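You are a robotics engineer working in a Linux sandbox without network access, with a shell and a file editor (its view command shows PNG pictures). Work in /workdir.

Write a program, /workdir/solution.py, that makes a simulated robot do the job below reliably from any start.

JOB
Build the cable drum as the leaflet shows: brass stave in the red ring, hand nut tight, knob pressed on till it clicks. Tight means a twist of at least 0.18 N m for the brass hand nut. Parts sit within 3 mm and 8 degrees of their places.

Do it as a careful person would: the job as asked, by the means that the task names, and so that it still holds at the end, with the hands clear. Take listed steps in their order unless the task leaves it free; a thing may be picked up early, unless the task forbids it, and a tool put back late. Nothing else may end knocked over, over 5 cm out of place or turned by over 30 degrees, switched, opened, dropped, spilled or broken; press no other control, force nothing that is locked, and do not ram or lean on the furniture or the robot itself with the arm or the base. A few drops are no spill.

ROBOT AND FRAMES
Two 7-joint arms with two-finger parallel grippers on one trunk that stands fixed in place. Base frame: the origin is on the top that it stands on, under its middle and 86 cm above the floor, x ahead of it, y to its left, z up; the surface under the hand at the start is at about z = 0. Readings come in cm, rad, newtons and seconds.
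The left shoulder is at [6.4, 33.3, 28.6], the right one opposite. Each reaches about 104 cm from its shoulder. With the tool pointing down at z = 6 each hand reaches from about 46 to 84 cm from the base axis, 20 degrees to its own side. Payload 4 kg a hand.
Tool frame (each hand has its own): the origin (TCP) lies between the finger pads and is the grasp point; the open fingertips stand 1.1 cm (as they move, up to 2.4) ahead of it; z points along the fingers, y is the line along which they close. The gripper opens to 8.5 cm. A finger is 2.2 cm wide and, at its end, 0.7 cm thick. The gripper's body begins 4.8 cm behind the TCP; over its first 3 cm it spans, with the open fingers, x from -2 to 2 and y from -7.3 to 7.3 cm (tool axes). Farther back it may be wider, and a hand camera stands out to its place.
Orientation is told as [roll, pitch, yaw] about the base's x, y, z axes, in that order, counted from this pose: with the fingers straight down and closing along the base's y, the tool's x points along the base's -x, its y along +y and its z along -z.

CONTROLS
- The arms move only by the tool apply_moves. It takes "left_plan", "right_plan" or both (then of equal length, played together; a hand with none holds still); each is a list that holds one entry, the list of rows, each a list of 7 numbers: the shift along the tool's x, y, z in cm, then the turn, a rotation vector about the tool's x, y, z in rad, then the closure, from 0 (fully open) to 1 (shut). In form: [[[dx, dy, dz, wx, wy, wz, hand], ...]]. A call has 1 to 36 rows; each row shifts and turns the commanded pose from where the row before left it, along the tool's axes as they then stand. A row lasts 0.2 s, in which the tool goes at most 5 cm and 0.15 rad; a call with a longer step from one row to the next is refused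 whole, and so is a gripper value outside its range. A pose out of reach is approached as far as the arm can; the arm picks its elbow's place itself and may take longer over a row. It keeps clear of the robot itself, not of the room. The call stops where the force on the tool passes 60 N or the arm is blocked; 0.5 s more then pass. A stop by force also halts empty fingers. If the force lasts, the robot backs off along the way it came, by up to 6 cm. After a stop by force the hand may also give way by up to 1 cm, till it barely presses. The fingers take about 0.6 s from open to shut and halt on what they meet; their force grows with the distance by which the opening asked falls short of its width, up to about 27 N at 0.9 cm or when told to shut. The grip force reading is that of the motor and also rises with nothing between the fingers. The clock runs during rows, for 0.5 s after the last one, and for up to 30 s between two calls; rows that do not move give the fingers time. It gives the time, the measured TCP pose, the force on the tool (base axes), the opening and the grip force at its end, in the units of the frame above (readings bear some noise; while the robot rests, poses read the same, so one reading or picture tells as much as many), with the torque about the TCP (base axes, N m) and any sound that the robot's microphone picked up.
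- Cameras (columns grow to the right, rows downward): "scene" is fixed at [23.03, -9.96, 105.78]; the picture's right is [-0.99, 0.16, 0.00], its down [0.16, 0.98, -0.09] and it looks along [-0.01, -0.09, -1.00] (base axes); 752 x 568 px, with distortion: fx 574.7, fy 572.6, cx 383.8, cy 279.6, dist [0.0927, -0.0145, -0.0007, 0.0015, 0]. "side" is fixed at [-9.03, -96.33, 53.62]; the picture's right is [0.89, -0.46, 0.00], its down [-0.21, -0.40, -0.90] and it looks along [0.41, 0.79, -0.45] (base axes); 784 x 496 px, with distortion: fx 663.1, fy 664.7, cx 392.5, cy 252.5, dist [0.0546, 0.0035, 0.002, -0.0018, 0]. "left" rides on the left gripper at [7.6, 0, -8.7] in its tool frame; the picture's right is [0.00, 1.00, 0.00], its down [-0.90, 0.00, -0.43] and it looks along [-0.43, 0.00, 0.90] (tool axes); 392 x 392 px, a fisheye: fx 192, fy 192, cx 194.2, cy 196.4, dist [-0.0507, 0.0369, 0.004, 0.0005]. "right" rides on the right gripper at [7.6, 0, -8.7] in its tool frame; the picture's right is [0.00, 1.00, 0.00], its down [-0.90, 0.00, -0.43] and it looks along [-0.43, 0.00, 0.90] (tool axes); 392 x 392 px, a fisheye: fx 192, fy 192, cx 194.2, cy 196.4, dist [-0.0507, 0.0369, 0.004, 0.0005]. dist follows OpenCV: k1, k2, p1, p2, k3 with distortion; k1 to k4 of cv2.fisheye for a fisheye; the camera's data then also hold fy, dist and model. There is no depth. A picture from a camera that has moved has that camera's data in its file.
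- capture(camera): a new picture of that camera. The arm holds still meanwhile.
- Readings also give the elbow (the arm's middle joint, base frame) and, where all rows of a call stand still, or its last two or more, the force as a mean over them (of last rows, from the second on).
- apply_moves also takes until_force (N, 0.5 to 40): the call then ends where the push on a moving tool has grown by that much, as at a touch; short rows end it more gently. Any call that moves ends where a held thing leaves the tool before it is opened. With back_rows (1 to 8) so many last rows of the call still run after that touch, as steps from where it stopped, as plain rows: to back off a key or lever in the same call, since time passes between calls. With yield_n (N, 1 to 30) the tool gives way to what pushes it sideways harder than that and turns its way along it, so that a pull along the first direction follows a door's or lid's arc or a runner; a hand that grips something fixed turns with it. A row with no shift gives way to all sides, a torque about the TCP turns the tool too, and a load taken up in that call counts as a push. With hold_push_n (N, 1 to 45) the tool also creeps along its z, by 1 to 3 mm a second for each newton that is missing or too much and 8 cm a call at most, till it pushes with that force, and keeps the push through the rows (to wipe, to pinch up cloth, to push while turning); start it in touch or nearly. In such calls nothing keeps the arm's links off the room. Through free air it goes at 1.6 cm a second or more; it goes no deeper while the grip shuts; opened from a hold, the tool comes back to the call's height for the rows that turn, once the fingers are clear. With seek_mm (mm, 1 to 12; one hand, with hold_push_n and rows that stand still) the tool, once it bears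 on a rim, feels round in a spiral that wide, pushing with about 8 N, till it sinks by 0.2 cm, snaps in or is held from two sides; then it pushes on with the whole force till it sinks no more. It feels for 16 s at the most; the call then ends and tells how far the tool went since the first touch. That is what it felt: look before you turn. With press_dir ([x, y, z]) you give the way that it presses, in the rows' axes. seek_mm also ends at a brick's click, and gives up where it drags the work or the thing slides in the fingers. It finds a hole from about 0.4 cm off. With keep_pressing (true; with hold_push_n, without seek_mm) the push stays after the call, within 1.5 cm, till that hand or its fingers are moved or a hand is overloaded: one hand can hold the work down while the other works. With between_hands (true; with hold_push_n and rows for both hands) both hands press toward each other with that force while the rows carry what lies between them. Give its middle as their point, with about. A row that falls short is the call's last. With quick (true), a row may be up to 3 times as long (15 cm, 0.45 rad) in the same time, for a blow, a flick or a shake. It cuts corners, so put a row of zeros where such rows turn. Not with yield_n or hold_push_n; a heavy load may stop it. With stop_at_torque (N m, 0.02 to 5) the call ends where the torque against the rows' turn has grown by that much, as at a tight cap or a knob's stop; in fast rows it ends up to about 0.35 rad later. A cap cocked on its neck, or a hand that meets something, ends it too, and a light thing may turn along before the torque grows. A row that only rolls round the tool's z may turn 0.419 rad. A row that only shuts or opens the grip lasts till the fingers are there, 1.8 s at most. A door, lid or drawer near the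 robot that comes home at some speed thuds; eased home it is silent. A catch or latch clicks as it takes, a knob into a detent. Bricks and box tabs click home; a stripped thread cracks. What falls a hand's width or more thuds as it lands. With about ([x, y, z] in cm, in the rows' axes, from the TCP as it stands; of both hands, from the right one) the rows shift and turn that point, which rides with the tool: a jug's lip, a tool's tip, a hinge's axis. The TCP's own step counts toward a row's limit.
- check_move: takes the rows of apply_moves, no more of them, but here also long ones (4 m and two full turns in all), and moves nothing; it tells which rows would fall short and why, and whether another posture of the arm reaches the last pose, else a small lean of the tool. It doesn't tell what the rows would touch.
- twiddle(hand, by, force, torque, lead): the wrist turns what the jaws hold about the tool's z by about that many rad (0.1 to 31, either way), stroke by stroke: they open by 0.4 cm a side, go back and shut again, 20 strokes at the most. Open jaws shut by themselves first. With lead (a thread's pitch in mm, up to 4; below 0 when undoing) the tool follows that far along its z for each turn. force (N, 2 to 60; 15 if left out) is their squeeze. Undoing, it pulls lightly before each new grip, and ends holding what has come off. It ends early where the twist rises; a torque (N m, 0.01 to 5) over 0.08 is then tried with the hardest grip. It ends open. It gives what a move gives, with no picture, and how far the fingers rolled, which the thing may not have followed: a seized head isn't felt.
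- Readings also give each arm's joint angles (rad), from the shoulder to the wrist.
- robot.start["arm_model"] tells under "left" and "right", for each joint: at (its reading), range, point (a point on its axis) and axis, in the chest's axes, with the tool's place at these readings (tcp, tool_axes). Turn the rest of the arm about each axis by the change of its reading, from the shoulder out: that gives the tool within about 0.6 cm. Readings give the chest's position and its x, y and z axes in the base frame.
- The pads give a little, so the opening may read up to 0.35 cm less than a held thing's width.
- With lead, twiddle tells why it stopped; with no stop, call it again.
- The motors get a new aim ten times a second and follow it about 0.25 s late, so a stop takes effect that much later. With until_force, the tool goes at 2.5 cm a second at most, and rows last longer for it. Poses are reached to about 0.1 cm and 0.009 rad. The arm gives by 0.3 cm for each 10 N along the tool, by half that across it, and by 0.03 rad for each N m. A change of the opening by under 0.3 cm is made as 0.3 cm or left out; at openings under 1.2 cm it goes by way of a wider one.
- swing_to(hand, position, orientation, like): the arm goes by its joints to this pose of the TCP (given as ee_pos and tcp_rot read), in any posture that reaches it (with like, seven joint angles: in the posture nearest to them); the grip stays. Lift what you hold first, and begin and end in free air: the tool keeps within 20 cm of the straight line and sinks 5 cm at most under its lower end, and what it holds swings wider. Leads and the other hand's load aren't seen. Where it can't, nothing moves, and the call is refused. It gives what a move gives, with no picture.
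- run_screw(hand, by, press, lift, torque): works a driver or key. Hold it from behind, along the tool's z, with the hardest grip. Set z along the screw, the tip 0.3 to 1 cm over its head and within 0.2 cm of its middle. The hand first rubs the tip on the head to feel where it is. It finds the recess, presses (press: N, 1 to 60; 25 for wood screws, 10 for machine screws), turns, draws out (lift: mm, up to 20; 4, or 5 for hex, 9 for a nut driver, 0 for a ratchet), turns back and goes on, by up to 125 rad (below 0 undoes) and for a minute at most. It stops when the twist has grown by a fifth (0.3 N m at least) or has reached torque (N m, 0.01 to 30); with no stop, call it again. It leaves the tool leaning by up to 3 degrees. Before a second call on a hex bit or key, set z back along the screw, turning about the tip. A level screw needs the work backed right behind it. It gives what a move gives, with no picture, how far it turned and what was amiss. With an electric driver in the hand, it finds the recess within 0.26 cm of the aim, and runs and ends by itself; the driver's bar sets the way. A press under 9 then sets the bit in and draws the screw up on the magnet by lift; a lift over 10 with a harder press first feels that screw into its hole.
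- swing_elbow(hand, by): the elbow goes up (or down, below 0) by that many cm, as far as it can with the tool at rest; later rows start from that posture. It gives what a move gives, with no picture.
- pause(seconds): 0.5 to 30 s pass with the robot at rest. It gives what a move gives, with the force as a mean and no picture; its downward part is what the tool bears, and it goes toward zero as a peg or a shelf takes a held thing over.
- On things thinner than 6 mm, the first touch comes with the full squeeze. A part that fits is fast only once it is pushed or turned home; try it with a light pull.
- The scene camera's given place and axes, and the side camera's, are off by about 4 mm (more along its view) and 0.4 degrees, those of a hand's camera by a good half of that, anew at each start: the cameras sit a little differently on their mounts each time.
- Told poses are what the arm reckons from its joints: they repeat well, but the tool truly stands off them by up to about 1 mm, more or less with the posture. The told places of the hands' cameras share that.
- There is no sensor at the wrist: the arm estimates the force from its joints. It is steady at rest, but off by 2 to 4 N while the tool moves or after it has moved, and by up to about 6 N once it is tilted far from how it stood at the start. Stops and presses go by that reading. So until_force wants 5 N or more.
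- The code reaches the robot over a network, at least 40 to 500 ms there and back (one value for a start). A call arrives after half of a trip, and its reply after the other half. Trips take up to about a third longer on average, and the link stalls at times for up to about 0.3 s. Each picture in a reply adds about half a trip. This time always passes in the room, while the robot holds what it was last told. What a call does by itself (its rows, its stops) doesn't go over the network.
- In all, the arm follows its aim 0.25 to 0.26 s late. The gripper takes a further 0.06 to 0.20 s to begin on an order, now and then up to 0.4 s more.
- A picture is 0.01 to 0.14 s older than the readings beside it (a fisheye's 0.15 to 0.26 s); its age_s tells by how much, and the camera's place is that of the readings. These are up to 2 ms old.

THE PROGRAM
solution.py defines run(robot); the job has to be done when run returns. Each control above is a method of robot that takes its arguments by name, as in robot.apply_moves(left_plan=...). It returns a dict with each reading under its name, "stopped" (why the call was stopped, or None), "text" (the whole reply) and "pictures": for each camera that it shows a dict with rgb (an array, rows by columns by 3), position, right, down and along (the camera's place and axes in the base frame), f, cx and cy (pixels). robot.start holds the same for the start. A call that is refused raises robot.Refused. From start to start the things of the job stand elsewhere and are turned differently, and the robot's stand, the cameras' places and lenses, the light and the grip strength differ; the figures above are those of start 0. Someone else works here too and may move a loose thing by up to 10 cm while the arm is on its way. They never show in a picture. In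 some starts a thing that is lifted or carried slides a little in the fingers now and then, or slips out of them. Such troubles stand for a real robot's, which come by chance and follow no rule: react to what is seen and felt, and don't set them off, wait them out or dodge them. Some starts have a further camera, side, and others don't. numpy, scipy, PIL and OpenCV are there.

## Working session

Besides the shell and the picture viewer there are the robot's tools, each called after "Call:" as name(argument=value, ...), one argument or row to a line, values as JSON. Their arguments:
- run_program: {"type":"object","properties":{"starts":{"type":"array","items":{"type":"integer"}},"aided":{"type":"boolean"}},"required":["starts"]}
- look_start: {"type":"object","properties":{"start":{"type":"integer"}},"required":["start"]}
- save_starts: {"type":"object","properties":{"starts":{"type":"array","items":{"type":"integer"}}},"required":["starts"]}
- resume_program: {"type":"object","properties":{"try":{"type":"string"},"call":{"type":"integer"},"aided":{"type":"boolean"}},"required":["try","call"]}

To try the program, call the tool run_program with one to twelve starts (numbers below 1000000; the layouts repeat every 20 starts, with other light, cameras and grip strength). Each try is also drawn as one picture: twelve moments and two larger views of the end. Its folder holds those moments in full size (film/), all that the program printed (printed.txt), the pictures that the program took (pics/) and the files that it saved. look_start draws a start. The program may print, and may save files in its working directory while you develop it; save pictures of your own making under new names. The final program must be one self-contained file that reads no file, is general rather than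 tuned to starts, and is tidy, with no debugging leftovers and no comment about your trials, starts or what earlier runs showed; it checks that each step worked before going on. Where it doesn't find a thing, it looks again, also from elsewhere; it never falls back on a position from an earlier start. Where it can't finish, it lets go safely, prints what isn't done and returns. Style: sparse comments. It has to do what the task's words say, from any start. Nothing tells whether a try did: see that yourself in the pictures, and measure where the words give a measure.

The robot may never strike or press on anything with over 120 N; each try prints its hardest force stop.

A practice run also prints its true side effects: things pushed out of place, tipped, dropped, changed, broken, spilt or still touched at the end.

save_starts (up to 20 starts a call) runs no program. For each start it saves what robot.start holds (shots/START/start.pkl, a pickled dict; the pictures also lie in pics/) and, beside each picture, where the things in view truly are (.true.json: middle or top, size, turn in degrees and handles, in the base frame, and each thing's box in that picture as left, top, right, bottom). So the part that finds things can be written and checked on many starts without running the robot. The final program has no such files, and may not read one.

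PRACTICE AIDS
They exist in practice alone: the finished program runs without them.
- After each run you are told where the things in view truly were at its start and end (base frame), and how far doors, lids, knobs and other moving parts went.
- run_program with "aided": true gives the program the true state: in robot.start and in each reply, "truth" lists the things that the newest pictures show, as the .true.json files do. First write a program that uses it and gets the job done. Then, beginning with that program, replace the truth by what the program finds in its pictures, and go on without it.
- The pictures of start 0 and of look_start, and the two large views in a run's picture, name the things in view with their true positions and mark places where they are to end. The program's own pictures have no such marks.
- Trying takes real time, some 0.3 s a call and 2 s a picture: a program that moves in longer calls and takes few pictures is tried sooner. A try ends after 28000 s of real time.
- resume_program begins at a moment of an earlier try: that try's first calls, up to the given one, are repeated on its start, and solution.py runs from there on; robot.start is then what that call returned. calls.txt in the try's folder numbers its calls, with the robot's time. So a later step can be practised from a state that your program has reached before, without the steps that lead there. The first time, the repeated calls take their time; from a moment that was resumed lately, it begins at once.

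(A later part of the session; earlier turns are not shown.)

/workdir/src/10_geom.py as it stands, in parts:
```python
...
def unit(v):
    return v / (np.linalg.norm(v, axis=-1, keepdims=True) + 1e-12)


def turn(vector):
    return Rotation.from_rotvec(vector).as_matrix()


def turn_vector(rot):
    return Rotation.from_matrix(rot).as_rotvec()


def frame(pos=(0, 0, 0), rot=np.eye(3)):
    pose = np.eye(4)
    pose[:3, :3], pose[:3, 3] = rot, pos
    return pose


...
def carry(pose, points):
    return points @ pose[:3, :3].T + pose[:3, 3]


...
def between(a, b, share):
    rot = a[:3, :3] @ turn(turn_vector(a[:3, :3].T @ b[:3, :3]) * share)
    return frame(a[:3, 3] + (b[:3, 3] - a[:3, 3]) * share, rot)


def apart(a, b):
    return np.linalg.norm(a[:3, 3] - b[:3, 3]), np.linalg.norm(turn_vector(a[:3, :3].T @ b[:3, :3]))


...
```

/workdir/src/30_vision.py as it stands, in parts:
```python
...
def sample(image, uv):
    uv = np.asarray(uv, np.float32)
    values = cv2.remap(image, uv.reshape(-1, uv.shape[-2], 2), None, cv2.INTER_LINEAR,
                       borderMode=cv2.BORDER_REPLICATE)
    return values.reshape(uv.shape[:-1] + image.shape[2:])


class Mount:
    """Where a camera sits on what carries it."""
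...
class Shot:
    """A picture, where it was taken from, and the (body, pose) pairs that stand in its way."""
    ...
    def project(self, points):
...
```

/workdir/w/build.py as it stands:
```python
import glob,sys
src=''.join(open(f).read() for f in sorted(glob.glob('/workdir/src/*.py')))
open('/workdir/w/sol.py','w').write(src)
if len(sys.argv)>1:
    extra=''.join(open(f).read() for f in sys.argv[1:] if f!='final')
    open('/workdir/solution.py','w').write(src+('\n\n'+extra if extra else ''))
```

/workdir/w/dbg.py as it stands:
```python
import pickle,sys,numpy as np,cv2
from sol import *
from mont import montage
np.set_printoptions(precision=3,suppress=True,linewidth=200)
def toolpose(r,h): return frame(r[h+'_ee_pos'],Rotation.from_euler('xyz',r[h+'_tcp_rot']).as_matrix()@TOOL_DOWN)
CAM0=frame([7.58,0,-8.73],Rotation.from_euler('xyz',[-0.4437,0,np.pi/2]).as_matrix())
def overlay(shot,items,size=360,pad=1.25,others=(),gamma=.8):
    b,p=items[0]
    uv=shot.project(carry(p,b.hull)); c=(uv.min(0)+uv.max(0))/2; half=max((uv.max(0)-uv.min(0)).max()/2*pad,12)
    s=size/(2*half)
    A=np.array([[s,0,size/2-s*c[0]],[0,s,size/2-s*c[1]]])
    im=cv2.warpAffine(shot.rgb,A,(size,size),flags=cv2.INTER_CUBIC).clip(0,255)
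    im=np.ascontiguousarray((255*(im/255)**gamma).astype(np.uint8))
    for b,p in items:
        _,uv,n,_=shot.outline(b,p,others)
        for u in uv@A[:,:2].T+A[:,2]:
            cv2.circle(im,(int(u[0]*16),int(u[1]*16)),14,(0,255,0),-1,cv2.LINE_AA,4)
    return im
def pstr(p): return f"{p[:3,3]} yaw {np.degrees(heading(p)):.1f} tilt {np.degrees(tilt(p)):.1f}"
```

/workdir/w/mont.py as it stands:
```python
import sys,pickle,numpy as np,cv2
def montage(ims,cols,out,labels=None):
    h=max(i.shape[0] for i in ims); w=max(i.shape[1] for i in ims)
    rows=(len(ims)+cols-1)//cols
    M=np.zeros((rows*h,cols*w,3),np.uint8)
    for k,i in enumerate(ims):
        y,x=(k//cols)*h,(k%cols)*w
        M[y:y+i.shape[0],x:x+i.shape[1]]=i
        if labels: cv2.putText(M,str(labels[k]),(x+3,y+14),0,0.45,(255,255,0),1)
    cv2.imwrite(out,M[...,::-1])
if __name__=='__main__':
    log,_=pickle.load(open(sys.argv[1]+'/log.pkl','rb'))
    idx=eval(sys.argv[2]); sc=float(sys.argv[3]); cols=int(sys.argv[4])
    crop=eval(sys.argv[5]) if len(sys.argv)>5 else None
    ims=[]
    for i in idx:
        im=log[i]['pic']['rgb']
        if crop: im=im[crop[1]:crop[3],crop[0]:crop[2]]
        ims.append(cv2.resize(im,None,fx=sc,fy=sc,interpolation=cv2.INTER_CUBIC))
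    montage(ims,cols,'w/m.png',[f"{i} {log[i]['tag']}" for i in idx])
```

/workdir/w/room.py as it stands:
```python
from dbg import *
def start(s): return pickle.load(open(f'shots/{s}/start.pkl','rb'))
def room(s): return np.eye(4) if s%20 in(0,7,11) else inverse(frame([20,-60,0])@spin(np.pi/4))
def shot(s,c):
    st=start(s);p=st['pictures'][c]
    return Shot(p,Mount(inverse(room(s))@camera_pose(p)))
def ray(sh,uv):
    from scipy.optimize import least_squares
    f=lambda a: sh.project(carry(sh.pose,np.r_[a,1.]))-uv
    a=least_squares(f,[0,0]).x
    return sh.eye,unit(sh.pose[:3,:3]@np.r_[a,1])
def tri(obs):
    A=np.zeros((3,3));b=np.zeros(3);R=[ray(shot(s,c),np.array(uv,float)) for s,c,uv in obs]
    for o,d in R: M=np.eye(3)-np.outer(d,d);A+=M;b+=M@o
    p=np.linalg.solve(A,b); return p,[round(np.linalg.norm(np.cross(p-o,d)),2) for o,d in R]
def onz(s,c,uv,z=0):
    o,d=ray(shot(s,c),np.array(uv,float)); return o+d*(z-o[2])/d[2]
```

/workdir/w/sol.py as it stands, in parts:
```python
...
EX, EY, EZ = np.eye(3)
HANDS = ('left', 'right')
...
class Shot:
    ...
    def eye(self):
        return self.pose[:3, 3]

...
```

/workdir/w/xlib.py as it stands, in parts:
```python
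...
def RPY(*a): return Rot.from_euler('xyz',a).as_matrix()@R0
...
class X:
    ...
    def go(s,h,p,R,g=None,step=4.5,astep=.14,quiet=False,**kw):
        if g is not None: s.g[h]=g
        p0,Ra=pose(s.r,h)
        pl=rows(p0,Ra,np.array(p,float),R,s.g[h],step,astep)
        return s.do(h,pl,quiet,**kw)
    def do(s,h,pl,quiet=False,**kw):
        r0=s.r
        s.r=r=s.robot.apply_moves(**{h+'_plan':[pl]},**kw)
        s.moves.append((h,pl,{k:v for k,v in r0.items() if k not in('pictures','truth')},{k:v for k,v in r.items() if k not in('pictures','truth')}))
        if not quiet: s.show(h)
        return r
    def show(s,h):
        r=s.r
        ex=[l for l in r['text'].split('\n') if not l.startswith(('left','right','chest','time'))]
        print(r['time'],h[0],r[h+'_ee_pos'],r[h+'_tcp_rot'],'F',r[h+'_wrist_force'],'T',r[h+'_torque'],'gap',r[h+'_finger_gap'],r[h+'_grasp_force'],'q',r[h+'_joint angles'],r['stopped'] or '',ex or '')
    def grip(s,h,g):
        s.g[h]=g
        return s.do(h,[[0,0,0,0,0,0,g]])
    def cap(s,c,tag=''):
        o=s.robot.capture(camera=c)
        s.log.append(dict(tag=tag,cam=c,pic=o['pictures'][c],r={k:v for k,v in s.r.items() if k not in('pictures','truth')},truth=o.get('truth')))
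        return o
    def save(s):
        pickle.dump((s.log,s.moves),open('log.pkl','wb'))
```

View /workdir/w/m.png

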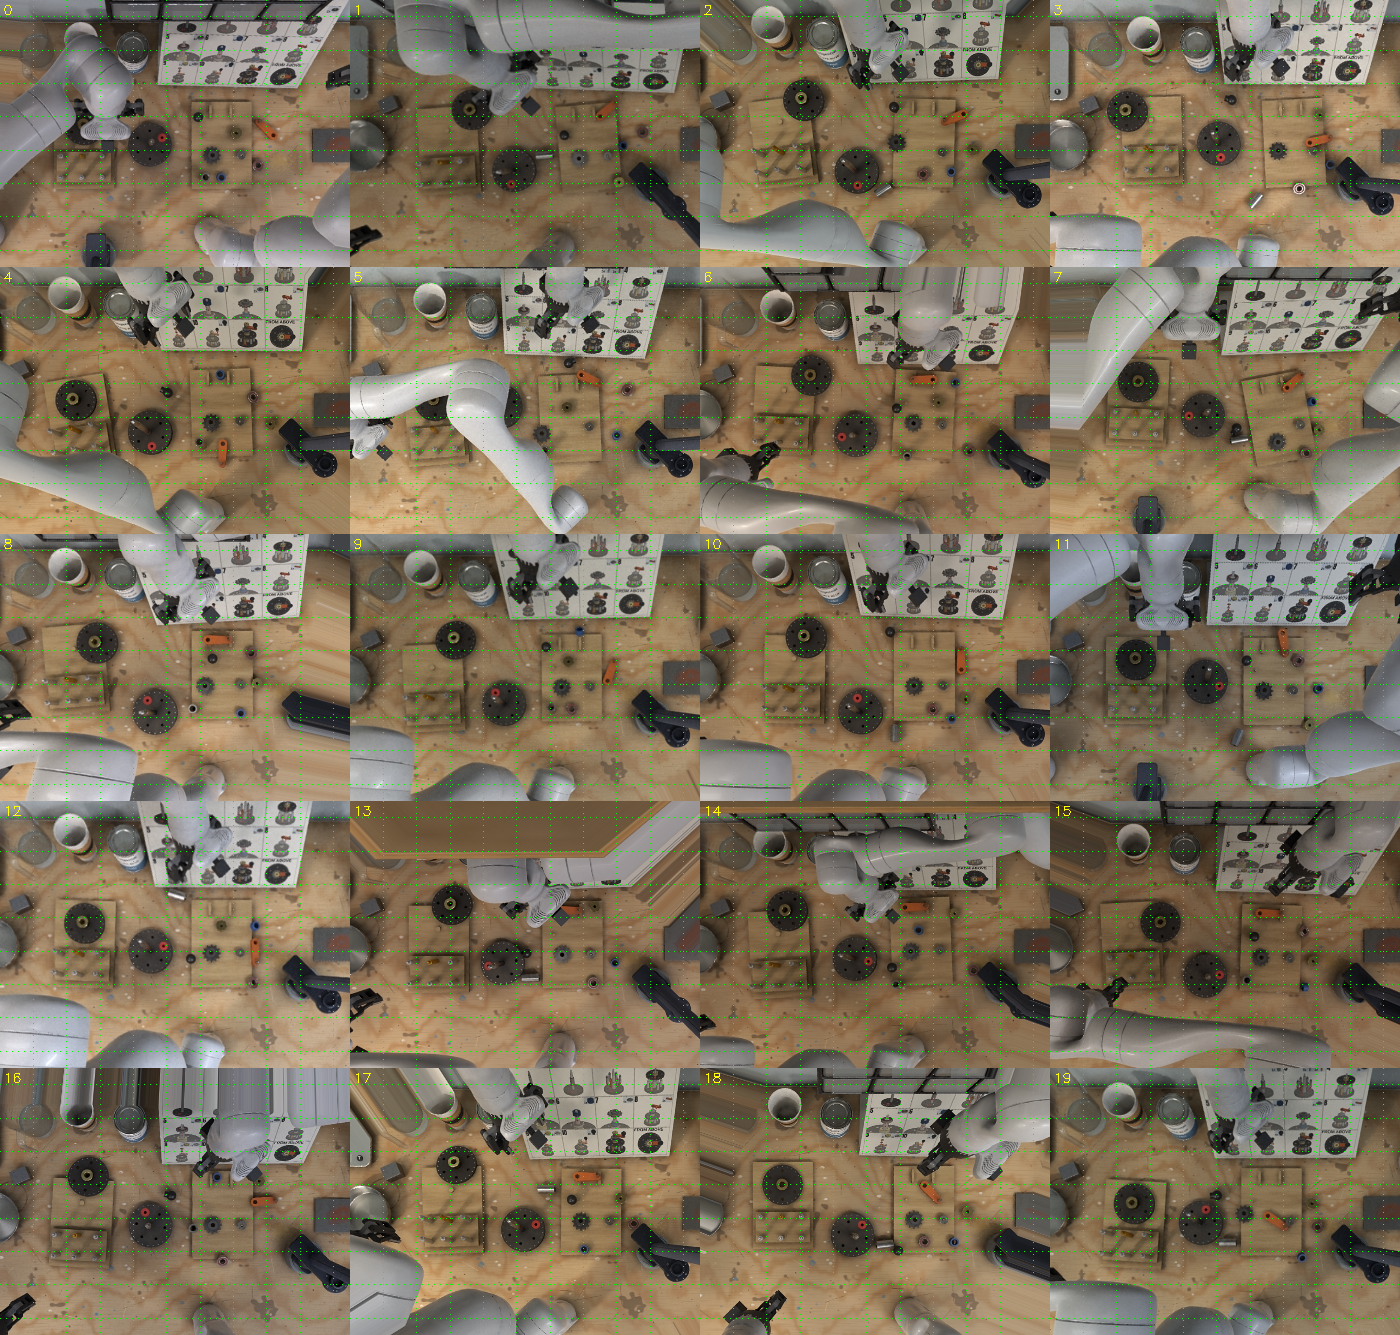

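```bash
cd /workdir; cat > w/k2.py <<'E'
from room import *
log,mv=pickle.load(open('runs/004_start0/log.pkl','rb'))
st=start(0)
class K:
    def __init__(s,m):
        s.m=m;s.ax=unit(np.array(m['axis']));s.pt=np.array(m['point'])+[0,0,28.58];s.at=np.array(m['at']);s.T=frame(np.array(m['tcp'])+[0,0,28.58],np.array(m['tool_axes']).T);s.rg=np.array(m['range'])
    def fk(s,q):
        T=np.eye(4);ax=[];pt=[]
        for i in range(7):
            ax.append(T[:3,:3]@s.ax[i]);pt.append(carry(T,s.pt[i]))
            R=turn(s.ax[i]*(q[i]-s.at[i]));T=T@frame(s.pt[i]-R@s.pt[i],R)
        T=T@s.T;ax=np.array(ax)
        return T,np.vstack([np.cross(ax,T[:3,3]-np.array(pt)).T/100,ax.T])
    def step(s,q,G):
        for it in range(4):
            T,J=s.fk(q);e=np.r_[(G[:3,3]-T[:3,3])/100,turn_vector(G[:3,:3]@T[:3,:3].T)]
            q=np.clip(q+J.T@np.linalg.solve(J@J.T+1e-5*np.eye(6),e),*s.rg.T)
        return q
A={h:K(st['arm_model'][h]) for h in HANDS}
for h,pl,r0,r1 in mv:
    a,b=toolpose(r0,h),toolpose(r1,h)
    if apart(a,b)[0]<.1 and apart(a,b)[1]<.05: continue
    q=np.array(r0[h+'_joint angles'])
    for t in np.linspace(0,1,30): q=A[h].step(q,between(a,b,t))
    q1=np.array(r1[h+'_joint angles'])
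    print(h[0],len(pl),round(r1['time']-r0['time'],1),q1,'d',np.round(q1-q,2))
E
python3 w/k2.py
```

```text
l 3 1.3 [ 0.991  0.737  0.082  1.052 -0.056  1.358  2.222] d [-0.01  0.   -0.03 -0.    0.02 -0.   -0.01]
l 3 1.6 [ 1.037  0.778  0.091  1.278 -0.07   1.089  2.203] d [ 0.01 -0.    0.02  0.   -0.01  0.    0.01]
l 2 1.5 [ 1.011  0.885  0.089  1.306 -0.086  0.953  2.239] d [ 0.    0.    0.01 -0.   -0.01  0.    0.  ]
l 3 1.6 [ 1.016  0.733  0.101  1.154 -0.072  1.255  2.224] d [-0. -0. -0.  0. -0.  0.  0.]
l 2 1.1 [ 1.115  0.653  0.08   1.314 -0.051  1.175  2.112] d [-0.01  0.   -0.02 -0.    0.01  0.   -0.01]
l 12 3.5 [ 0.29   0.822 -1.244  1.604  0.801  1.312  3.056] d [-0.03  0.05 -0.09 -0.    0.07  0.05  0.  ]
l 2 1.2 [ 0.424  0.956 -1.21   1.508  0.906  1.323  2.985] d [-0.01  0.03 -0.05 -0.    0.04  0.03 -0.03]
l 7 3.1 [-0.094  1.189 -1.339  2.187  2.227  0.461  2.058] d [-0.    0.01 -0.   -0.   -0.    0.01  0.01]
l 1 1.3 [-0.038  1.361 -1.368  2.142  2.405  0.534  2.023] d [-0.   -0.    0.    0.    0.01 -0.   -0.01]
l 3 1.9 [-0.248  1.087 -1.349  2.271  2.173  0.351  2.091] d [-0.    0.   -0.    0.   -0.01  0.    0.01]
l 7 3.3 [ 1.105  0.379  0.284  1.763  3.018 -1.014  0.801] d [ 0.11  0.    0.15  0.01 -0.04 -0.01  0.06]
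l 12 3.2 [ 1.316  0.522  0.705  1.979  2.683 -0.808 -0.349] d [ 0.04  0.01  0.06  0.   -0.04 -0.01  0.04]
l 3 1.8 [ 1.049  0.73   0.616  1.775  2.58  -0.82  -0.161] d [ 0.  0.  0.  0. -0. -0. -0.]
l 2 1.6 [ 1.148  0.67   0.625  1.909  2.576 -0.74  -0.194] d [ 0.  0.  0. -0. -0. -0.  0.]
l 12 3.5 [ 1.141  0.365  0.353  1.993  2.971 -0.81   0.883] d [ 0.05  0.    0.06  0.   -0.03 -0.    0.03]
l 6 3.4 [-0.202  0.574 -0.527  2.534  1.375 -0.449  3.082] d [-0.31  0.07 -0.42  0.   -0.09  0.22  0.07]
l 6 3.9 [ 0.942  0.047  0.358  2.054  3.058 -1.016  1.03 ] d [ 0.64 -0.02  0.67  0.02  0.   -0.    0.06]
l 3 6.0 [ 1.682  0.646  2.105  2.145  2.581 -1.391  2.208] d [ 1.08  0.72  1.84  0.02 -0.47 -0.3   0.98]
r 4 1.6 [-0.068  0.316  0.469  1.883 -0.169  0.981 -2.529] d [ 0.01  0.    0.01 -0.   -0.01  0.    0.01]
r 4 1.5 [-0.159  0.595  0.365  2.023 -0.368  0.588 -2.367] d [ 0.01  0.    0.02  0.   -0.02  0.    0.01]
r 3 1.6 [-0.237  0.496  0.281  2.335 -0.398  0.349 -2.279] d [-0.01  0.   -0.01 -0.    0.02 -0.   -0.02]
r 2 1.5 [ 0.059  0.468  0.351  2.334 -0.415  0.396 -2.499] d [ 0.01  0.    0.01  0.   -0.01  0.    0.01]
r 2 1.5 [ 0.199  0.545  0.389  2.087 -0.372  0.579 -2.686] d [-0.01 -0.   -0.02 -0.    0.01 -0.   -0.01]
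r 3 1.6 [ 0.351  0.251  0.541  2.056 -0.169  0.866 -2.857] d [ 0.02  0.    0.02  0.   -0.01  0.    0.01]
r 5 2.8 [-1.089  0.679 -0.932  2.468 -0.679 -0.463 -1.99 ] d [ 0.02 -0.02  0.03 -0.    0.04  0.02 -0.05]
r 2 1.5 [-0.827  0.682 -0.972  2.522 -0.812 -0.654 -2.129] d [ 0.   -0.    0.   -0.    0.    0.01 -0.  ]
r 2 1.9 [-0.709  0.25  -0.689  2.367 -1.353 -0.117 -1.679] d [ 0.02 -0.    0.02 -0.   -0.    0.   -0.  ]
r 5 4.2 [-0.314  0.253  0.227  1.944 -0.07   0.949 -2.566] d [ 1.05 -0.34  1.53  0.03  2.43  2.09 -2.38]
```

```bash
cd /workdir; cat > src/50_arm.py <<'E'
# ---------------------------------------------------------------- arms

def tip_depth(gap):
    """How far the fingertips stand ahead of the TCP at this opening."""
    return np.sqrt(5.75 ** 2 - (gap / 2 - 0.57) ** 2) - 3.31


class Arm:
    """Kinematics of one arm. All methods take stacks of postures."""

    def __init__(self, model, chest):
        self.axes = unit(np.array(model['axis']) @ chest[:3, :3].T)
        self.points = carry(chest, np.array(model['point']))
        self.home = np.array(model['at'])
        self.low, self.high = np.array(model['range']).T
        self.home_tool = chest @ frame(model['tcp'], turn(turn_vector(np.array(model['tool_axes']).T)))
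        self.skews = np.cross(np.eye(3), self.axes[:, None])
        self.shoulder = self.points[1]

    def links(self, q):
        angle = (q - self.home)[..., None, None]
        rots = np.eye(3) + np.sin(angle) * self.skews + (1 - np.cos(angle)) * (self.skews @ self.skews)
        links = np.zeros(q.shape + (4, 4))
        links[..., :3, :3], links[..., 3, 3] = rots, 1
        links[..., :3, 3] = self.points - (rots @ self.points[..., None])[..., 0]
        for i in range(1, 7):
            links[..., i, :, :] = links[..., i - 1, :, :] @ links[..., i, :, :]
        return links

    def joints(self, links):
        rots = links[..., :3, :3]
        return (rots @ self.points[..., None])[..., 0] + links[..., :3, 3], (rots @ self.axes[..., None])[..., 0]

    def tool(self, q):
        return self.links(q)[..., 6, :, :] @ self.home_tool

    def jacobian(self, q):
        links = self.links(q)
        tool = links[..., 6, :, :] @ self.home_tool
        points, axes = self.joints(links)
        linear = np.cross(axes, tool[..., None, :3, 3] - points) / 50
        return tool, np.swapaxes(np.concatenate([linear, axes], -1), -1, -2)

    def solve(self, goals, q, rounds=25, rest=None):
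        """Postures for the goals, reached from q by the least motion, and how far each falls short."""
        q = np.array(q, float)
        for _ in range(rounds):
            tool, jacobian = self.jacobian(q)
            error = np.hstack([(goals[:, :3, 3] - tool[:, :3, 3]) / 50,
                               turn_vector(goals[:, :3, :3] @ np.swapaxes(tool[:, :3, :3], 1, 2))])
            across = np.swapaxes(jacobian, 1, 2)
            drift = np.zeros_like(q) if rest is None else rest(q)
            wanted = error[..., None] - jacobian @ drift[..., None]
            step = drift + (across @ np.linalg.solve(jacobian @ across + 1e-4 * np.eye(6), wanted))[..., 0]
            q += step / np.maximum(1, np.abs(step).max(1, keepdims=True) / 0.5)
        return q, np.linalg.norm(error, axis=1) * 50

    def room_to_turn(self, q):
        return np.minimum(q - self.low, self.high - q).min(-1)

    def agility(self, q):
        return np.linalg.svd(self.jacobian(q)[1], compute_uv=False)[..., -1]


E
cat > w/e2.py <<'E'
def run(robot):
    x=X(robot); L='left'; st=robot.start
    A={h:Arm(st['arm_model'][h],frame(st['chest position'],np.array(st['chest axes']).T)) for h in HANDS}
    def sw(h,p,rpy,seed=None):
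        q0=np.array(x.r[h+'_joint angles']); s=q0 if seed is None else np.array(seed)
        q,e=A[h].solve(frame(p,RPY(*rpy))[None],s[None]); q=q[0]; t=x.r['time']
        try:
            x.r=robot.swing_to(hand=h,position=list(map(float,p)),orientation=list(map(float,rpy)),like=[float(v) for v in q])
        except robot.Refused as ex:
            print('refused',ex); return
        print('SW dt %.1f maxdq %.2f'%(x.r['time']-t,np.abs(q-q0).max()),'dq',np.round(x.r[h+'_joint angles']-q,2)); x.show(h)
    try:
        sw(L,[30,-5,26],[0,0,0])
        sw(L,[30,-5,26],[0,0,3.1],[.95,.5,0,1.4,0,1.3,-0.8])
        sw(L,[30,-5,26],[0,0,3.1],[1.3,.5,.7,1.4,-.3,1.3,-0.8])
        sw(L,[30,-5,26],[0,0,-1.6],[.95,.5,0,1.4,0,1.3,-2.4])
        sw(L,[30,-5,26],[0,0,0],[.95,.5,0,1.4,0,1.3,2.3])
        sw(L,[12,-12,18],[0,0,2.0],[1.4,.5,0,1.4,0,1.3,0])
        sw(L,[18,-15,20],[0,0,2.0])
        R=RPY(0,0,2.0)
        x.go(L,[18,-15,6],R)
        for i in range(4): x.go(L,[18,-15,6],R)
        for d in (.02,.02,.05,.05,.1,-.02,-.05,-.1):
            x.do(L,[[d,0,0,0,0,0,0]])
        x.do(L,[[0,0,0,0,0,0,0]]*3)
        for g in (0,.35,.7,1):
            x.grip(L,g)
            x.go(L,[18,-15,3.2 if g else 2],R,quiet=True)
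            x.do(L,[[0,0,.15,0,0,0,g]]*12,until_force=6)
            x.r=robot.pause(seconds=.5); x.show(L)
            x.go(L,[18,-15,4],R,quiet=True)
        x.grip(L,.6)
        x.go(L,[18,-15,20],R,quiet=True)
        x.go(L,[32.2,-15.05,19],R)
        x.go(L,[32.2,-15.05,11],R)
        x.do(L,[[0,0,.2,0,0,0,.6]]*20,until_force=6)
        x.go(L,[32.2,-15.05,22],R,quiet=True)
        x.go(L,[28,-15,25],RPY(0,0,1.57))
        sw('right',[30,-38,24],[0,-0.9,1.57],[0,.3,0,2,0,1,-2])
        for g in (0,.4,.7,1):
            x.grip(L,g); x.cap('right','g'); x.cap('side','g')
        x.go(L,[28,-15,25],RPY(0,0,0),.7); x.cap('right','g'); x.cap('side','g')
        x.grip(L,0); x.cap('right','g'); x.cap('side','g'); x.cap('scene')
    finally:
        x.save()
E
python3 w/build.py w/xlib.py w/e2.py; python3 - <<'E'
import sys; sys.path.insert(0,'/workdir/w')
from room import *
st=start(0)
A=Arm(st['arm_model']['right'],frame(st['chest position'],np.array(st['chest axes']).T))
from xlib import RPY
print(A.solve(frame([30,-38,24],RPY(0,-.9,1.57))[None],np.array([[0,.3,0,2,0,1,-2]])))
print(A.solve(frame([28,-38,24],RPY(0,-.9,1.57))[None],np.array([[0,.3,0,2,0,1,2]])))
print(RPY(0,-.9,1.57))
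E
```

```text
(array([[-0.813,  0.42 ,  0.1  ,  2.009, -0.536,  1.52 , -0.392]]), array([0.]))
(array([[-0.455,  0.446,  0.637,  2.061, -0.573,  1.636,  6.12 ]]), array([0.]))
[[-0.    -1.     0.001]
 [-0.622  0.001  0.783]
 [-0.783  0.    -0.622]]
```

```bash
cd /workdir; sed -i "s/sw('right',\[30,-38,24\],\[0,-0.9,1.57\],\[0,.3,0,2,0,1,-2\])/sw('right',[28,-27,28],[0,-1.0,1.57],[-.8,.4,0,2,-.5,1.5,-.4])/" w/e2.py; python3 w/build.py w/xlib.py w/e2.py
```

```text
(no output)
```

Call:
run_program(
  starts=[0],
)

```text
start 0: the program ran to its end; ended at 116 s after 68 calls; force stops 0; side effects: none; picture: runs/005_start0/film.png
truly, at the start (base frame, cm): flanged drum shaft middle [32.2, -15.1, 7.4], turned 31.0 degrees; brass stave middle [28.6, 4.5, 4.5], turned -90.0 degrees; silver stave middle [28.6, -1.3, 4.5], turned -90.0 degrees; silver stave middle [22.6, 10.3, 4.5], turned -90.0 degrees; silver stave middle [22.6, 4.5, 4.5], turned -90.0 degrees; silver stave middle [22.6, -1.3, 4.5], turned -90.0 degrees; silver stave middle [28.6, 10.3, 4.5], turned -90.0 degrees; long sleeve middle [22.6, -30.7, 3.5], turned -90.0 degrees; top flange middle [38.1, 4.5, 2.1], turned -90.0 degrees; red ball bearing middle [26.1, -47.4, 0.5], turned 111.0 degrees; blue collar middle [22.5, -36.1, 1.7], turned 70.0 degrees; drum sprocket middle [29.1, -33.5, 1.7], turned -90.0 degrees; orange crank arm middle [37.1, -49.9, 1.5], turned 47.0 degrees; thick washer middle [29.1, -42.0, 2.0], turned -90.0 degrees; brass hand nut middle [35.6, -40.5, 1.8], turned 90.0 degrees; black crank knob middle [40.2, -29.1, 2.8], turned 59.0 degrees
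truly, at the end (base frame, cm): flanged drum shaft middle [32.2, -15.1, 7.4], turned 31.0 degrees; brass stave middle [28.6, 4.5, 4.5], turned -90.0 degrees; silver stave middle [28.6, -1.3, 4.5], turned -90.0 degrees; silver stave middle [22.6, 10.3, 4.5], turned -90.0 degrees; silver stave middle [22.6, 4.5, 4.5], turned -90.0 degrees; silver stave middle [22.6, -1.3, 4.5], turned -90.0 degrees; silver stave middle [28.6, 10.3, 4.5], turned -90.0 degrees; long sleeve middle [22.6, -30.7, 3.5], turned -90.0 degrees; top flange middle [38.1, 4.5, 2.1], turned -90.0 degrees; red ball bearing middle [26.1, -47.4, 0.5], turned 111.0 degrees; blue collar middle [22.5, -36.1, 1.7], turned 70.0 degrees; drum sprocket middle [29.1, -33.5, 1.7], turned -90.0 degrees; orange crank arm middle [37.1, -49.9, 1.5], turned 47.0 degrees; thick washer middle [29.1, -42.0, 2.0], turned -90.0 degrees; brass hand nut middle [35.6, -40.5, 1.8], turned 90.0 degrees; black crank knob middle [40.2, -29.1, 2.8], turned 59.0 degrees
ong as the tool got"]
83.7 l [17.97, -15.01, 2.41] [0.003, -0.004, 1.998] F [-1.1, -1.0, 3.3] T [0.15, -0.04, 0.06] gap 0.0 19.2 q [1.326, 0.796, 0.007, 1.677, -0.014, 0.672, -0.166]  
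85.7 l [18.01, -15.03, 3.98] [-0.003, 0.002, 1.998] F [0.0, -1.3, 0.2] T [0.23, -0.06, -0.05] gap 3.4 0.1 q [1.333, 0.764, 0.014, 1.674, -0.009, 0.702, -0.175]  
89.0 l [32.32, -15.06, 18.94] [0.003, 0.0, 1.995] F [0.3, -1.1, 0.0] T [0.13, 0.1, -0.01] gap 3.4 0.2 q [1.086, 0.656, 0.035, 1.306, -0.028, 1.18, 0.099]  
90.1 l [32.21, -15.08, 11.0] [0.0, -0.002, 2.005] F [0.0, -1.9, 2.1] T [0.12, 0.02, 0.01] gap 3.4 0.0 q [1.084, 0.747, 0.026, 1.41, -0.023, 0.984, 0.086]  
92.7 l [32.16, -15.11, 9.89] [0.0, 0.0, 2.004] F [-2.3, -1.0, 1.8] T [0.21, -0.13, 0.06] gap 3.4 0.0 q [1.084, 0.763, 0.024, 1.424, -0.021, 0.955, 0.084] stopped in row 9 (left hand): the force on the tool changed by as much as was asked; the commanded pose now lies on the row's line, as far along as the tool got ["stopped in row 9 (left hand): the force on the tool changed by as much as was asked; the commanded pose now lies on the row's line, as far along as the tool got"]
95.6 l [27.99, -15.04, 24.95] [-0.002, -0.001, 1.571] F [0.3, -2.4, 1.1] T [0.31, 0.22, -0.17] gap 3.4 0.0 q [1.084, 0.571, -0.099, 1.267, 0.058, 1.309, 0.389]  
SW dt 6.5 maxdq 1.95 dq [ 0.02 -0.    0.02  0.   -0.    0.   -0.  ]
102.1 r [28.0, -27.05, 28.02] [0.002, -0.998, 1.564] F [0.2, -0.7, -2.3] T [0.58, -0.22, -0.17] gap 8.52 0.1 q [-0.754, 0.243, -0.009, 2.227, -0.67, 1.497, -0.482]  
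103.4 l [28.01, -15.04, 24.92] [0.0, -0.001, 1.572] F [0.3, -2.4, 1.1] T [0.3, 0.22, -0.16] gap 8.52 0.1 q [1.082, 0.571, -0.099, 1.265, 0.056, 1.311, 0.387]  
105.6 l [28.01, -15.04, 24.92] [0.0, -0.001, 1.572] F [0.3, -2.4, 1.1] T [0.31, 0.22, -0.16] gap 5.12 0.1 q [1.082, 0.571, -0.099, 1.265, 0.056, 1.309, 0.387]  
107.5 l [28.01, -15.04, 24.92] [0.0, -0.001, 1.572] F [0.3, -2.4, 1.1] T [0.3, 0.23, -0.16] gap 2.52 0.1 q [1.082, 0.571, -0.099, 1.265, 0.056, 1.309, 0.387]  
109.5 l [28.01, -15.04, 24.92] [0.0, -0.001, 1.572] F [0.3, -2.4, 1.1] T [0.3, 0.21, -0.17] gap 0.0 20.1 q [1.082, 0.571, -0.099, 1.265, 0.056, 1.309, 0.387]  
113.3 l [28.08, -15.1, 25.13] [0.009, 0.002, -0.005] F [-0.4, -1.2, 1.8] T [-0.02, 0.02, 0.0] gap 2.6 0.0 q [0.894, 0.618, -0.457, 1.241, 0.267, 1.351, 1.812]  
115.3 l [28.05, -15.1, 25.09] [0.01, 0.002, -0.003] F [-0.4, -1.5, 2.0] T [-0.04, -0.03, 0.08] gap 8.52 0.2 q [0.894, 0.618, -0.456, 1.241, 0.265, 1.351, 1.808]
```

```bash
cd /workdir; cut -c1-200 runs/005_start0/printed.txt | sed 's/ T \[[^]]*\]//' | head -60
```

```text
SW dt 1.3 maxdq 0.17 dq [-0.01 -0.   -0.02  0.    0.01 -0.   -0.01]
1.3 l [29.99, -5.0, 26.03] [-0.002, -0.002, 0.002] F [-0.8, -2.4, 1.1] gap 8.52 0.0 q [1.056, 0.372, 0.072, 1.55, -0.026, 1.218, 2.161]  
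SW dt 9.9 maxdq 3.12 dq [ 0.01  0.    0.02 -0.   -0.01  0.    0.01]
11.2 l [30.01, -5.0, 25.97] [0.0, -0.002, 3.101] F [-1.0, -1.4, 2.1] gap 8.52 0.1 q [1.028, 0.375, 0.037, 1.546, -0.016, 1.222, -0.949]  
SW dt 2.4 maxdq 0.60 dq [-0.04 -0.01 -0.06  0.    0.02 -0.01 -0.02]
13.6 l [30.0, -4.96, 26.0] [0.003, -0.002, 3.1] F [1.7, -2.2, 0.7] gap 8.52 0.1 q [1.4, 0.401, 0.578, 1.564, -0.23, 1.244, -0.742]  
SW dt 6.1 maxdq 1.80 dq [ 0.01  0.    0.02 -0.   -0.01  0.01  0.01]
19.7 l [30.06, -4.98, 26.01] [-0.002, 0.003, -1.606] F [-0.3, -2.0, -1.4] gap 8.52 0.0 q [1.025, 0.377, 0.03, 1.541, -0.012, 1.227, -2.529]  
SW dt 14.3 maxdq 4.67 dq [-0.04 -0.   -0.05  0.    0.02 -0.   -0.02]
34.0 l [30.02, -5.04, 26.0] [-0.003, 0.0, 0.004] F [-1.1, -2.0, 1.4] gap 8.52 0.0 q [0.977, 0.375, -0.037, 1.546, 0.012, 1.216, 2.121]  
SW dt 7.8 maxdq 2.39 dq [-0.01  0.   -0.01 -0.01  0.    0.01  0.  ]
41.8 l [11.99, -12.04, 18.02] [-0.002, -0.003, 1.995] F [0.4, -1.7, 1.9] gap 8.52 0.1 q [1.463, 0.471, 0.04, 1.674, -0.021, 1.0, -0.269]  
SW dt 1.4 maxdq 0.17 dq [-0.01  0.   -0.01 -0.    0.01  0.   -0.01]
43.2 l [18.03, -15.0, 19.93] [0.0, -0.005, 2.002] F [-1.1, -2.4, 1.8] gap 8.52 0.1 q [1.351, 0.534, 0.045, 1.496, -0.026, 1.117, -0.161]  
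44.7 l [18.07, -15.08, 6.09] [-0.004, 0.007, 1.997] F [-1.0, -0.5, 2.3] gap 8.52 0.0 q [1.342, 0.726, 0.028, 1.665, -0.021, 0.745, -0.162]  
45.6 l [17.89, -14.92, 5.95] [0.003, 0.002, 1.997] F [-0.7, -1.2, 2.3] gap 8.52 0.0 q [1.335, 0.728, 0.021, 1.669, -0.026, 0.744, -0.155]  
46.6 l [18.01, -15.05, 6.07] [0.0, -0.007, 2.005] F [-0.3, -1.3, 1.6] gap 8.52 0.1 q [1.339, 0.731, 0.026, 1.653, -0.026, 0.763, -0.166]  
47.5 l [18.02, -15.04, 5.93] [0.004, 0.002, 1.997] F [-1.3, -1.7, 1.6] gap 8.52 0.1 q [1.333, 0.73, 0.021, 1.663, -0.026, 0.747, -0.154]  
48.4 l [18.04, -15.03, 6.07] [-0.004, 0.005, 2.007] F [1.1, -2.0, 2.5] gap 8.52 0.1 q [1.344, 0.726, 0.03, 1.667, -0.023, 0.745, -0.169]  
49.3 l [18.01, -15.03, 6.07] [-0.004, 0.005, 2.006] F [0.7, -1.9, 2.9] gap 8.52 0.0 q [1.344, 0.726, 0.03, 1.667, -0.023, 0.745, -0.169]  
50.2 l [18.01, -15.03, 6.06] [-0.004, 0.005, 2.006] F [0.7, -1.9, 2.9] gap 8.52 0.1 q [1.344, 0.726, 0.03, 1.667, -0.023, 0.745, -0.169]  
51.2 l [18.01, -15.03, 6.07] [-0.004, 0.005, 2.006] F [0.7, -1.9, 2.9] gap 8.52 0.1 q [1.344, 0.726, 0.03, 1.667, -0.023, 0.745, -0.169]  
52.2 l [18.06, -15.14, 6.08] [-0.004, 0.005, 2.006] F [-0.5, -1.1, 2.7] gap 8.52 0.0 q [1.344, 0.728, 0.03, 1.663, -0.023, 0.747, -0.169]  
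53.2 l [18.09, -15.22, 6.05] [-0.004, 0.005, 2.006] F [-0.3, -0.4, 2.1] gap 8.52 0.0 q [1.344, 0.73, 0.03, 1.658, -0.023, 0.749, -0.169]  
54.1 l [18.09, -15.22, 6.04] [-0.004, 0.005, 2.006] F [-0.4, -0.4, 2.1] gap 8.52 0.0 q [1.344, 0.73, 0.03, 1.658, -0.023, 0.749, -0.169]  
55.0 l [18.12, -15.12, 6.03] [-0.004, 0.005, 2.006] F [-0.7, -1.6, 2.1] gap 8.52 0.2 q [1.342, 0.728, 0.03, 1.663, -0.023, 0.747, -0.169]  
55.9 l [18.0, -15.02, 6.04] [-0.004, 0.005, 2.006] F [-1.3, -1.6, 1.8] gap 8.52 0.0 q [1.344, 0.726, 0.03, 1.667, -0.023, 0.744, -0.171]  
57.2 l [18.01, -15.02, 6.04] [-0.004, 0.005, 2.006] F [-1.3, -1.7, 1.8] gap 8.52 0.0 q [1.344, 0.726, 0.03, 1.667, -0.023, 0.745, -0.169]  
58.2 l [18.01, -15.02, 6.04] [-0.004, 0.005, 2.006] F [-1.3, -1.6, 1.9] gap 8.52 0.1 q [1.344, 0.726, 0.03, 1.667, -0.023, 0.744, -0.169]  
61.6 l [18.0, -15.01, 1.09] [0.0, -0.005, 1.997] F [-0.7, -2.0, 2.2] gap 8.52 0.1 q [1.333, 0.822, 0.017, 1.677, -0.023, 0.648, -0.159] stopped in row 9 (left hand): the force on
62.8 l [18.0, -15.02, 1.09] [0.0, -0.005, 1.997] F [-0.8, -2.3, 1.9] gap 8.52 0.4 q [1.333, 0.822, 0.017, 1.677, -0.023, 0.648, -0.159]  
65.1 l [18.04, -14.96, 3.96] [0.005, 0.002, 1.997] F [0.5, -2.2, 1.5] gap 5.53 0.0 q [1.328, 0.764, 0.012, 1.677, -0.021, 0.698, -0.157]  
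69.1 l [17.99, -15.04, 2.0] [-0.004, 0.0, 1.999] F [-0.6, 0.0, 2.2] gap 5.53 0.1 q [1.337, 0.803, 0.017, 1.679, -0.016, 0.661, -0.168] stopped in row 12 (left hand): the force on
70.3 l [17.99, -15.05, 2.0] [-0.004, 0.0, 1.999] F [-0.8, -0.2, 1.9] gap 5.53 0.1 q [1.337, 0.803, 0.017, 1.679, -0.016, 0.661, -0.168]  
72.5 l [17.98, -14.95, 4.0] [-0.004, 0.0, 2.007] F [-1.2, -2.0, 1.6] gap 2.52 0.1 q [1.339, 0.764, 0.019, 1.674, -0.016, 0.703, -0.176]  
76.0 l [17.99, -14.99, 2.41] [0.003, -0.005, 1.998] F [-0.5, -0.3, 1.7] gap 2.52 0.0 q [1.326, 0.798, 0.009, 1.676, -0.017, 0.675, -0.164] stopped in row 9 (left hand): the force 
77.2 l [17.99, -15.0, 2.41] [0.003, -0.005, 1.998] F [-0.4, -0.4, 1.4] gap 2.52 0.0 q [1.326, 0.798, 0.009, 1.674, -0.017, 0.675, -0.164]  
79.2 l [18.03, -15.01, 3.99] [0.0, 0.007, 1.998] F [0.1, -1.2, 0.1] gap 0.0 19.7 q [1.332, 0.761, 0.012, 1.682, -0.012, 0.691, -0.169]  
82.5 l [17.97, -15.0, 2.41] [0.003, -0.004, 1.998] F [-1.1, -0.9, 3.5] gap 0.0 19.3 q [1.326, 0.796, 0.007, 1.677, -0.014, 0.672, -0.166] stopped in row 8 (left hand): the force 
83.7 l [17.97, -15.01, 2.41] [0.003, -0.004, 1.998] F [-1.1, -1.0, 3.3] gap 0.0 19.2 q [1.326, 0.796, 0.007, 1.677, -0.014, 0.672, -0.166]  
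85.7 l [18.01, -15.03, 3.98] [-0.003, 0.002, 1.998] F [0.0, -1.3, 0.2] gap 3.4 0.1 q [1.333, 0.764, 0.014, 1.674, -0.009, 0.702, -0.175]  
89.0 l [32.32, -15.06, 18.94] [0.003, 0.0, 1.995] F [0.3, -1.1, 0.0] gap 3.4 0.2 q [1.086, 0.656, 0.035, 1.306, -0.028, 1.18, 0.099]  
90.1 l [32.21, -15.08, 11.0] [0.0, -0.002, 2.005] F [0.0, -1.9, 2.1] gap 3.4 0.0 q [1.084, 0.747, 0.026, 1.41, -0.023, 0.984, 0.086]  
92.7 l [32.16, -15.11, 9.89] [0.0, 0.0, 2.004] F [-2.3, -1.0, 1.8] gap 3.4 0.0 q [1.084, 0.763, 0.024, 1.424, -0.021, 0.955, 0.084] stopped in row 9 (left hand): the force on the
95.6 l [27.99, -15.04, 24.95] [-0.002, -0.001, 1.571] F [0.3, -2.4, 1.1] gap 3.4 0.0 q [1.084, 0.571, -0.099, 1.267, 0.058, 1.309, 0.389]  
SW dt 6.5 maxdq 1.95 dq [ 0.02 -0.    0.02  0.   -0.    0.   -0.  ]
102.1 r [28.0, -27.05, 28.02] [0.002, -0.998, 1.564] F [0.2, -0.7, -2.3] gap 8.52 0.1 q [-0.754, 0.243, -0.009, 2.227, -0.67, 1.497, -0.482]  
103.4 l [28.01, -15.04, 24.92] [0.0, -0.001, 1.572] F [0.3, -2.4, 1.1] gap 8.52 0.1 q [1.082, 0.571, -0.099, 1.265, 0.056, 1.311, 0.387]  
105.6 l [28.01, -15.04, 24.92] [0.0, -0.001, 1.572] F [0.3, -2.4, 1.1] gap 5.12 0.1 q [1.082, 0.571, -0.099, 1.265, 0.056, 1.309, 0.387]  
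107.5 l [28.01, -15.04, 24.92] [0.0, -0.001, 1.572] F [0.3, -2.4, 1.1] gap 2.52 0.1 q [1.082, 0.571, -0.099, 1.265, 0.056, 1.309, 0.387]  
109.5 l [28.01, -15.04, 24.92] [0.0, -0.001, 1.572] F [0.3, -2.4, 1.1] gap 0.0 20.1 q [1.082, 0.571, -0.099, 1.265, 0.056, 1.309, 0.387]  
113.3 l [28.08, -15.1, 25.13] [0.009, 0.002, -0.005] F [-0.4, -1.2, 1.8] gap 2.6 0.0 q [0.894, 0.618, -0.457, 1.241, 0.267, 1.351, 1.812]  
115.3 l [28.05, -15.1, 25.09] [0.01, 0.002, -0.003] F [-0.4, -1.5, 2.0] gap 8.52 0.2 q [0.894, 0.618, -0.456, 1.241, 0.265, 1.351, 1.808]  
```

```bash
cd /workdir
cat > w/g1.py <<'E'
from room import *
log,mv=pickle.load(open('runs/005_start0/log.pkl','rb'))
ims=[]
for i in (0,2,4,6,8,10):
    l=log[i]; sh=Shot(l['pic'],Mount(CAM0),toolpose(l['r'],'right')); T=toolpose(l['r'],'left')
    ax=EY if i<8 else EX
    u=unit(np.cross(EZ,EX)) 
    a=np.arange(-12,12,.05); z=np.arange(-23,4,.05)
    ax=EY if abs(T[0,1])>.5 else EX
    P=carry(T,a[None,:,None]*ax+z[:,None,None]*EZ)
    im=(255*(sample(sh.rgb,sh.project(P))/255)**.6).astype(np.uint8)
    for k in range(-12,12,2): im[::8,int((k+12)/.05)]=(0,255,0) if k else (255,0,0)
    for k in range(-22,4,2): im[int((k+23)/.05),::8]=(0,255,0) if k else (255,0,0)
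    ims.append(im)
montage(ims,3,'w/m.png')
E
python3 w/g1.py
```

```text
(no output)
```

View /workdir/w/m.png

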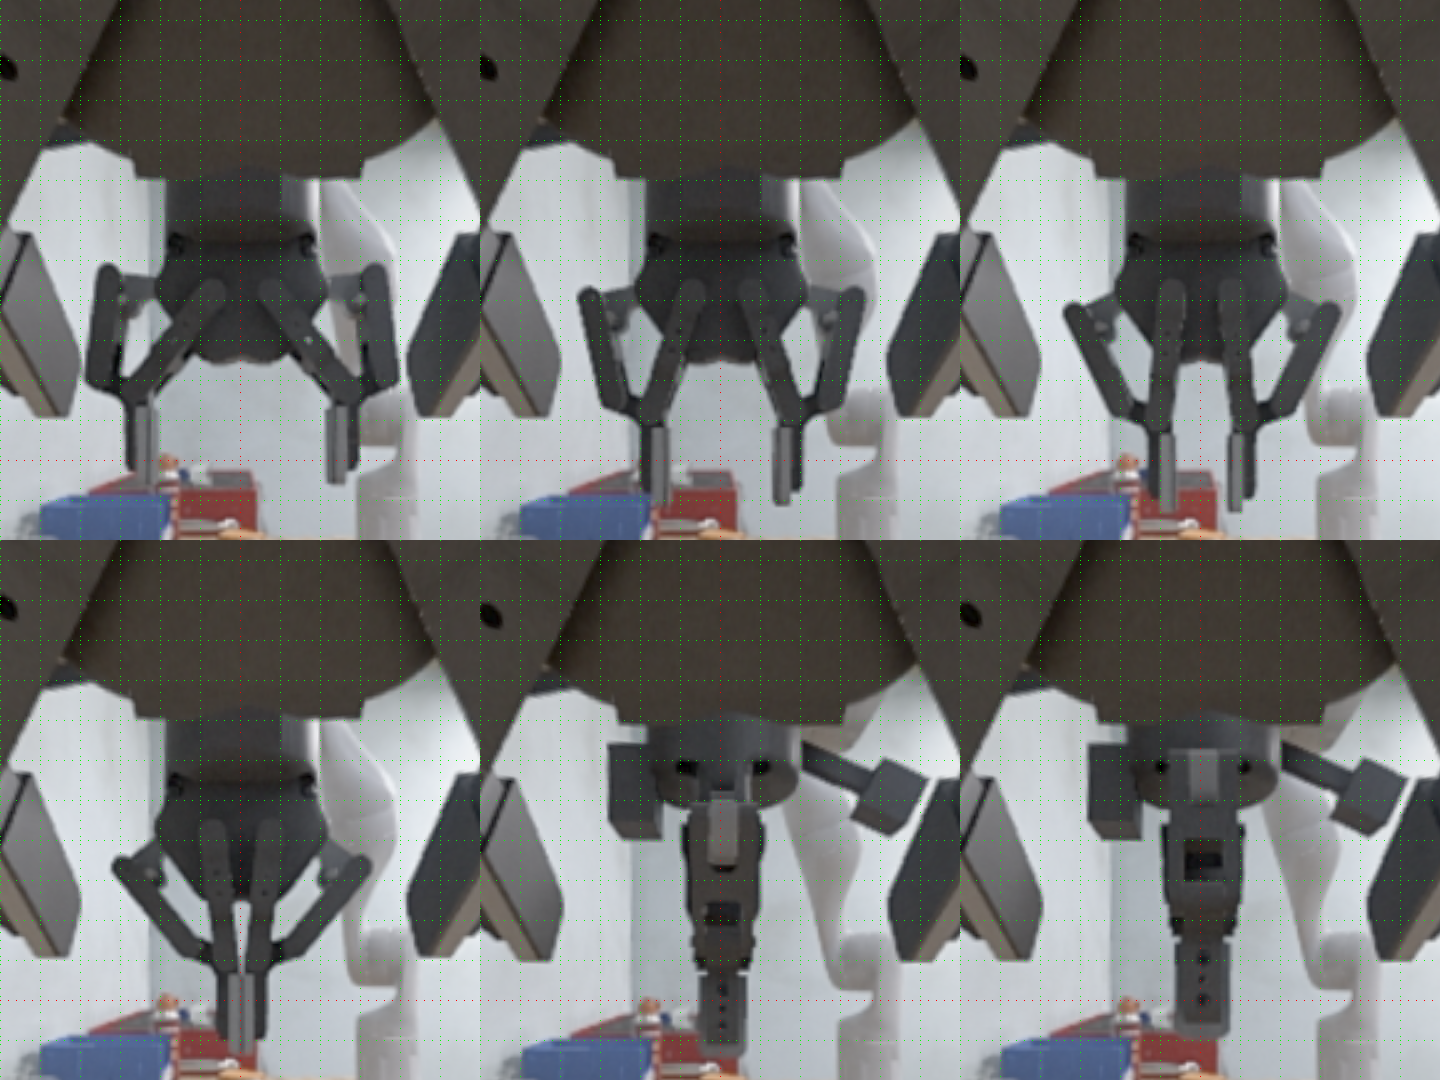

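```bash
cd /workdir; cat > w/r3.py <<'E'
from room import *
def ony(s,c,uv):
    o,d=ray(shot(s,c),np.array(uv,float)); R=room(s); o=carry(R,o); d=R[:3,:3]@d
    return o-d*o[1]/d[1]
for uv in [(137,238),(15,0),(60,262),(190,240),(153,325),(153,290),(75,245)]: print(uv,ony(0,'side',uv))
print('shelf edge'); 
def plane(s,c,a,b):
    o,d1=ray(shot(s,c),np.array(a,float));_,d2=ray(shot(s,c),np.array(b,float)); n=unit(np.cross(d1,d2)); return n,n@o
P=[plane(14,'scene',(476,0),(750,440)),plane(13,'scene',(410,567),(750,200)),plane(1,'scene',(700,10),(640,560))]
A=np.array([[p[0][0],p[0][2]] for p in P]);b=np.array([p[1] for p in P]); print([p[0] for p in P],np.linalg.lstsq(A,b,rcond=None)[0])
def boxl(x0,x1,y0,y1,z0,z1):
    c=np.array(list(itertools.product((x0,x1),(y0,y1),(z0,z1))),float)
    return [np.linspace(c[i],c[j],30) for i in range(8) for j in range(i) if bin(i^j).count('1')==1]
L=boxl(55,70,-46,-5.5,36,80)+boxl(-5,70,-140,100,0,0)+boxl(51.5,61,-15,15,0,11)
ims=[]
for s,c in ((0,'side'),(13,'side'),(12,'scene'),(11,'side')):
    sh=shot(s,c); im=sh.rgb.astype(np.uint8).copy()
    for l in L: cv2.polylines(im,[sh.project(l).astype(np.int32)],False,(0,255,0),1)
    ims.append(im)
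montage(ims,2,'w/m.png')
E
python3 w/r3.py
```

```text
(137, 238) [-1.214  0.    11.711]
(15, 0) [-9.194  0.    44.518]
(60, 262) [-11.604   0.     10.252]
(190, 240) [6.121 0.    9.776]
(153, 325) [-1.256  0.    -3.337]
(153, 290) [-0.349  0.     2.716]
(75, 245) [-9.297  0.    12.386]
shelf edge
[array([-0.903, -0.093, -0.42 ]), array([ 0.989, -0.03 ,  0.147]), array([-0.894,  0.006, -0.449])] [39.95  78.778]
```

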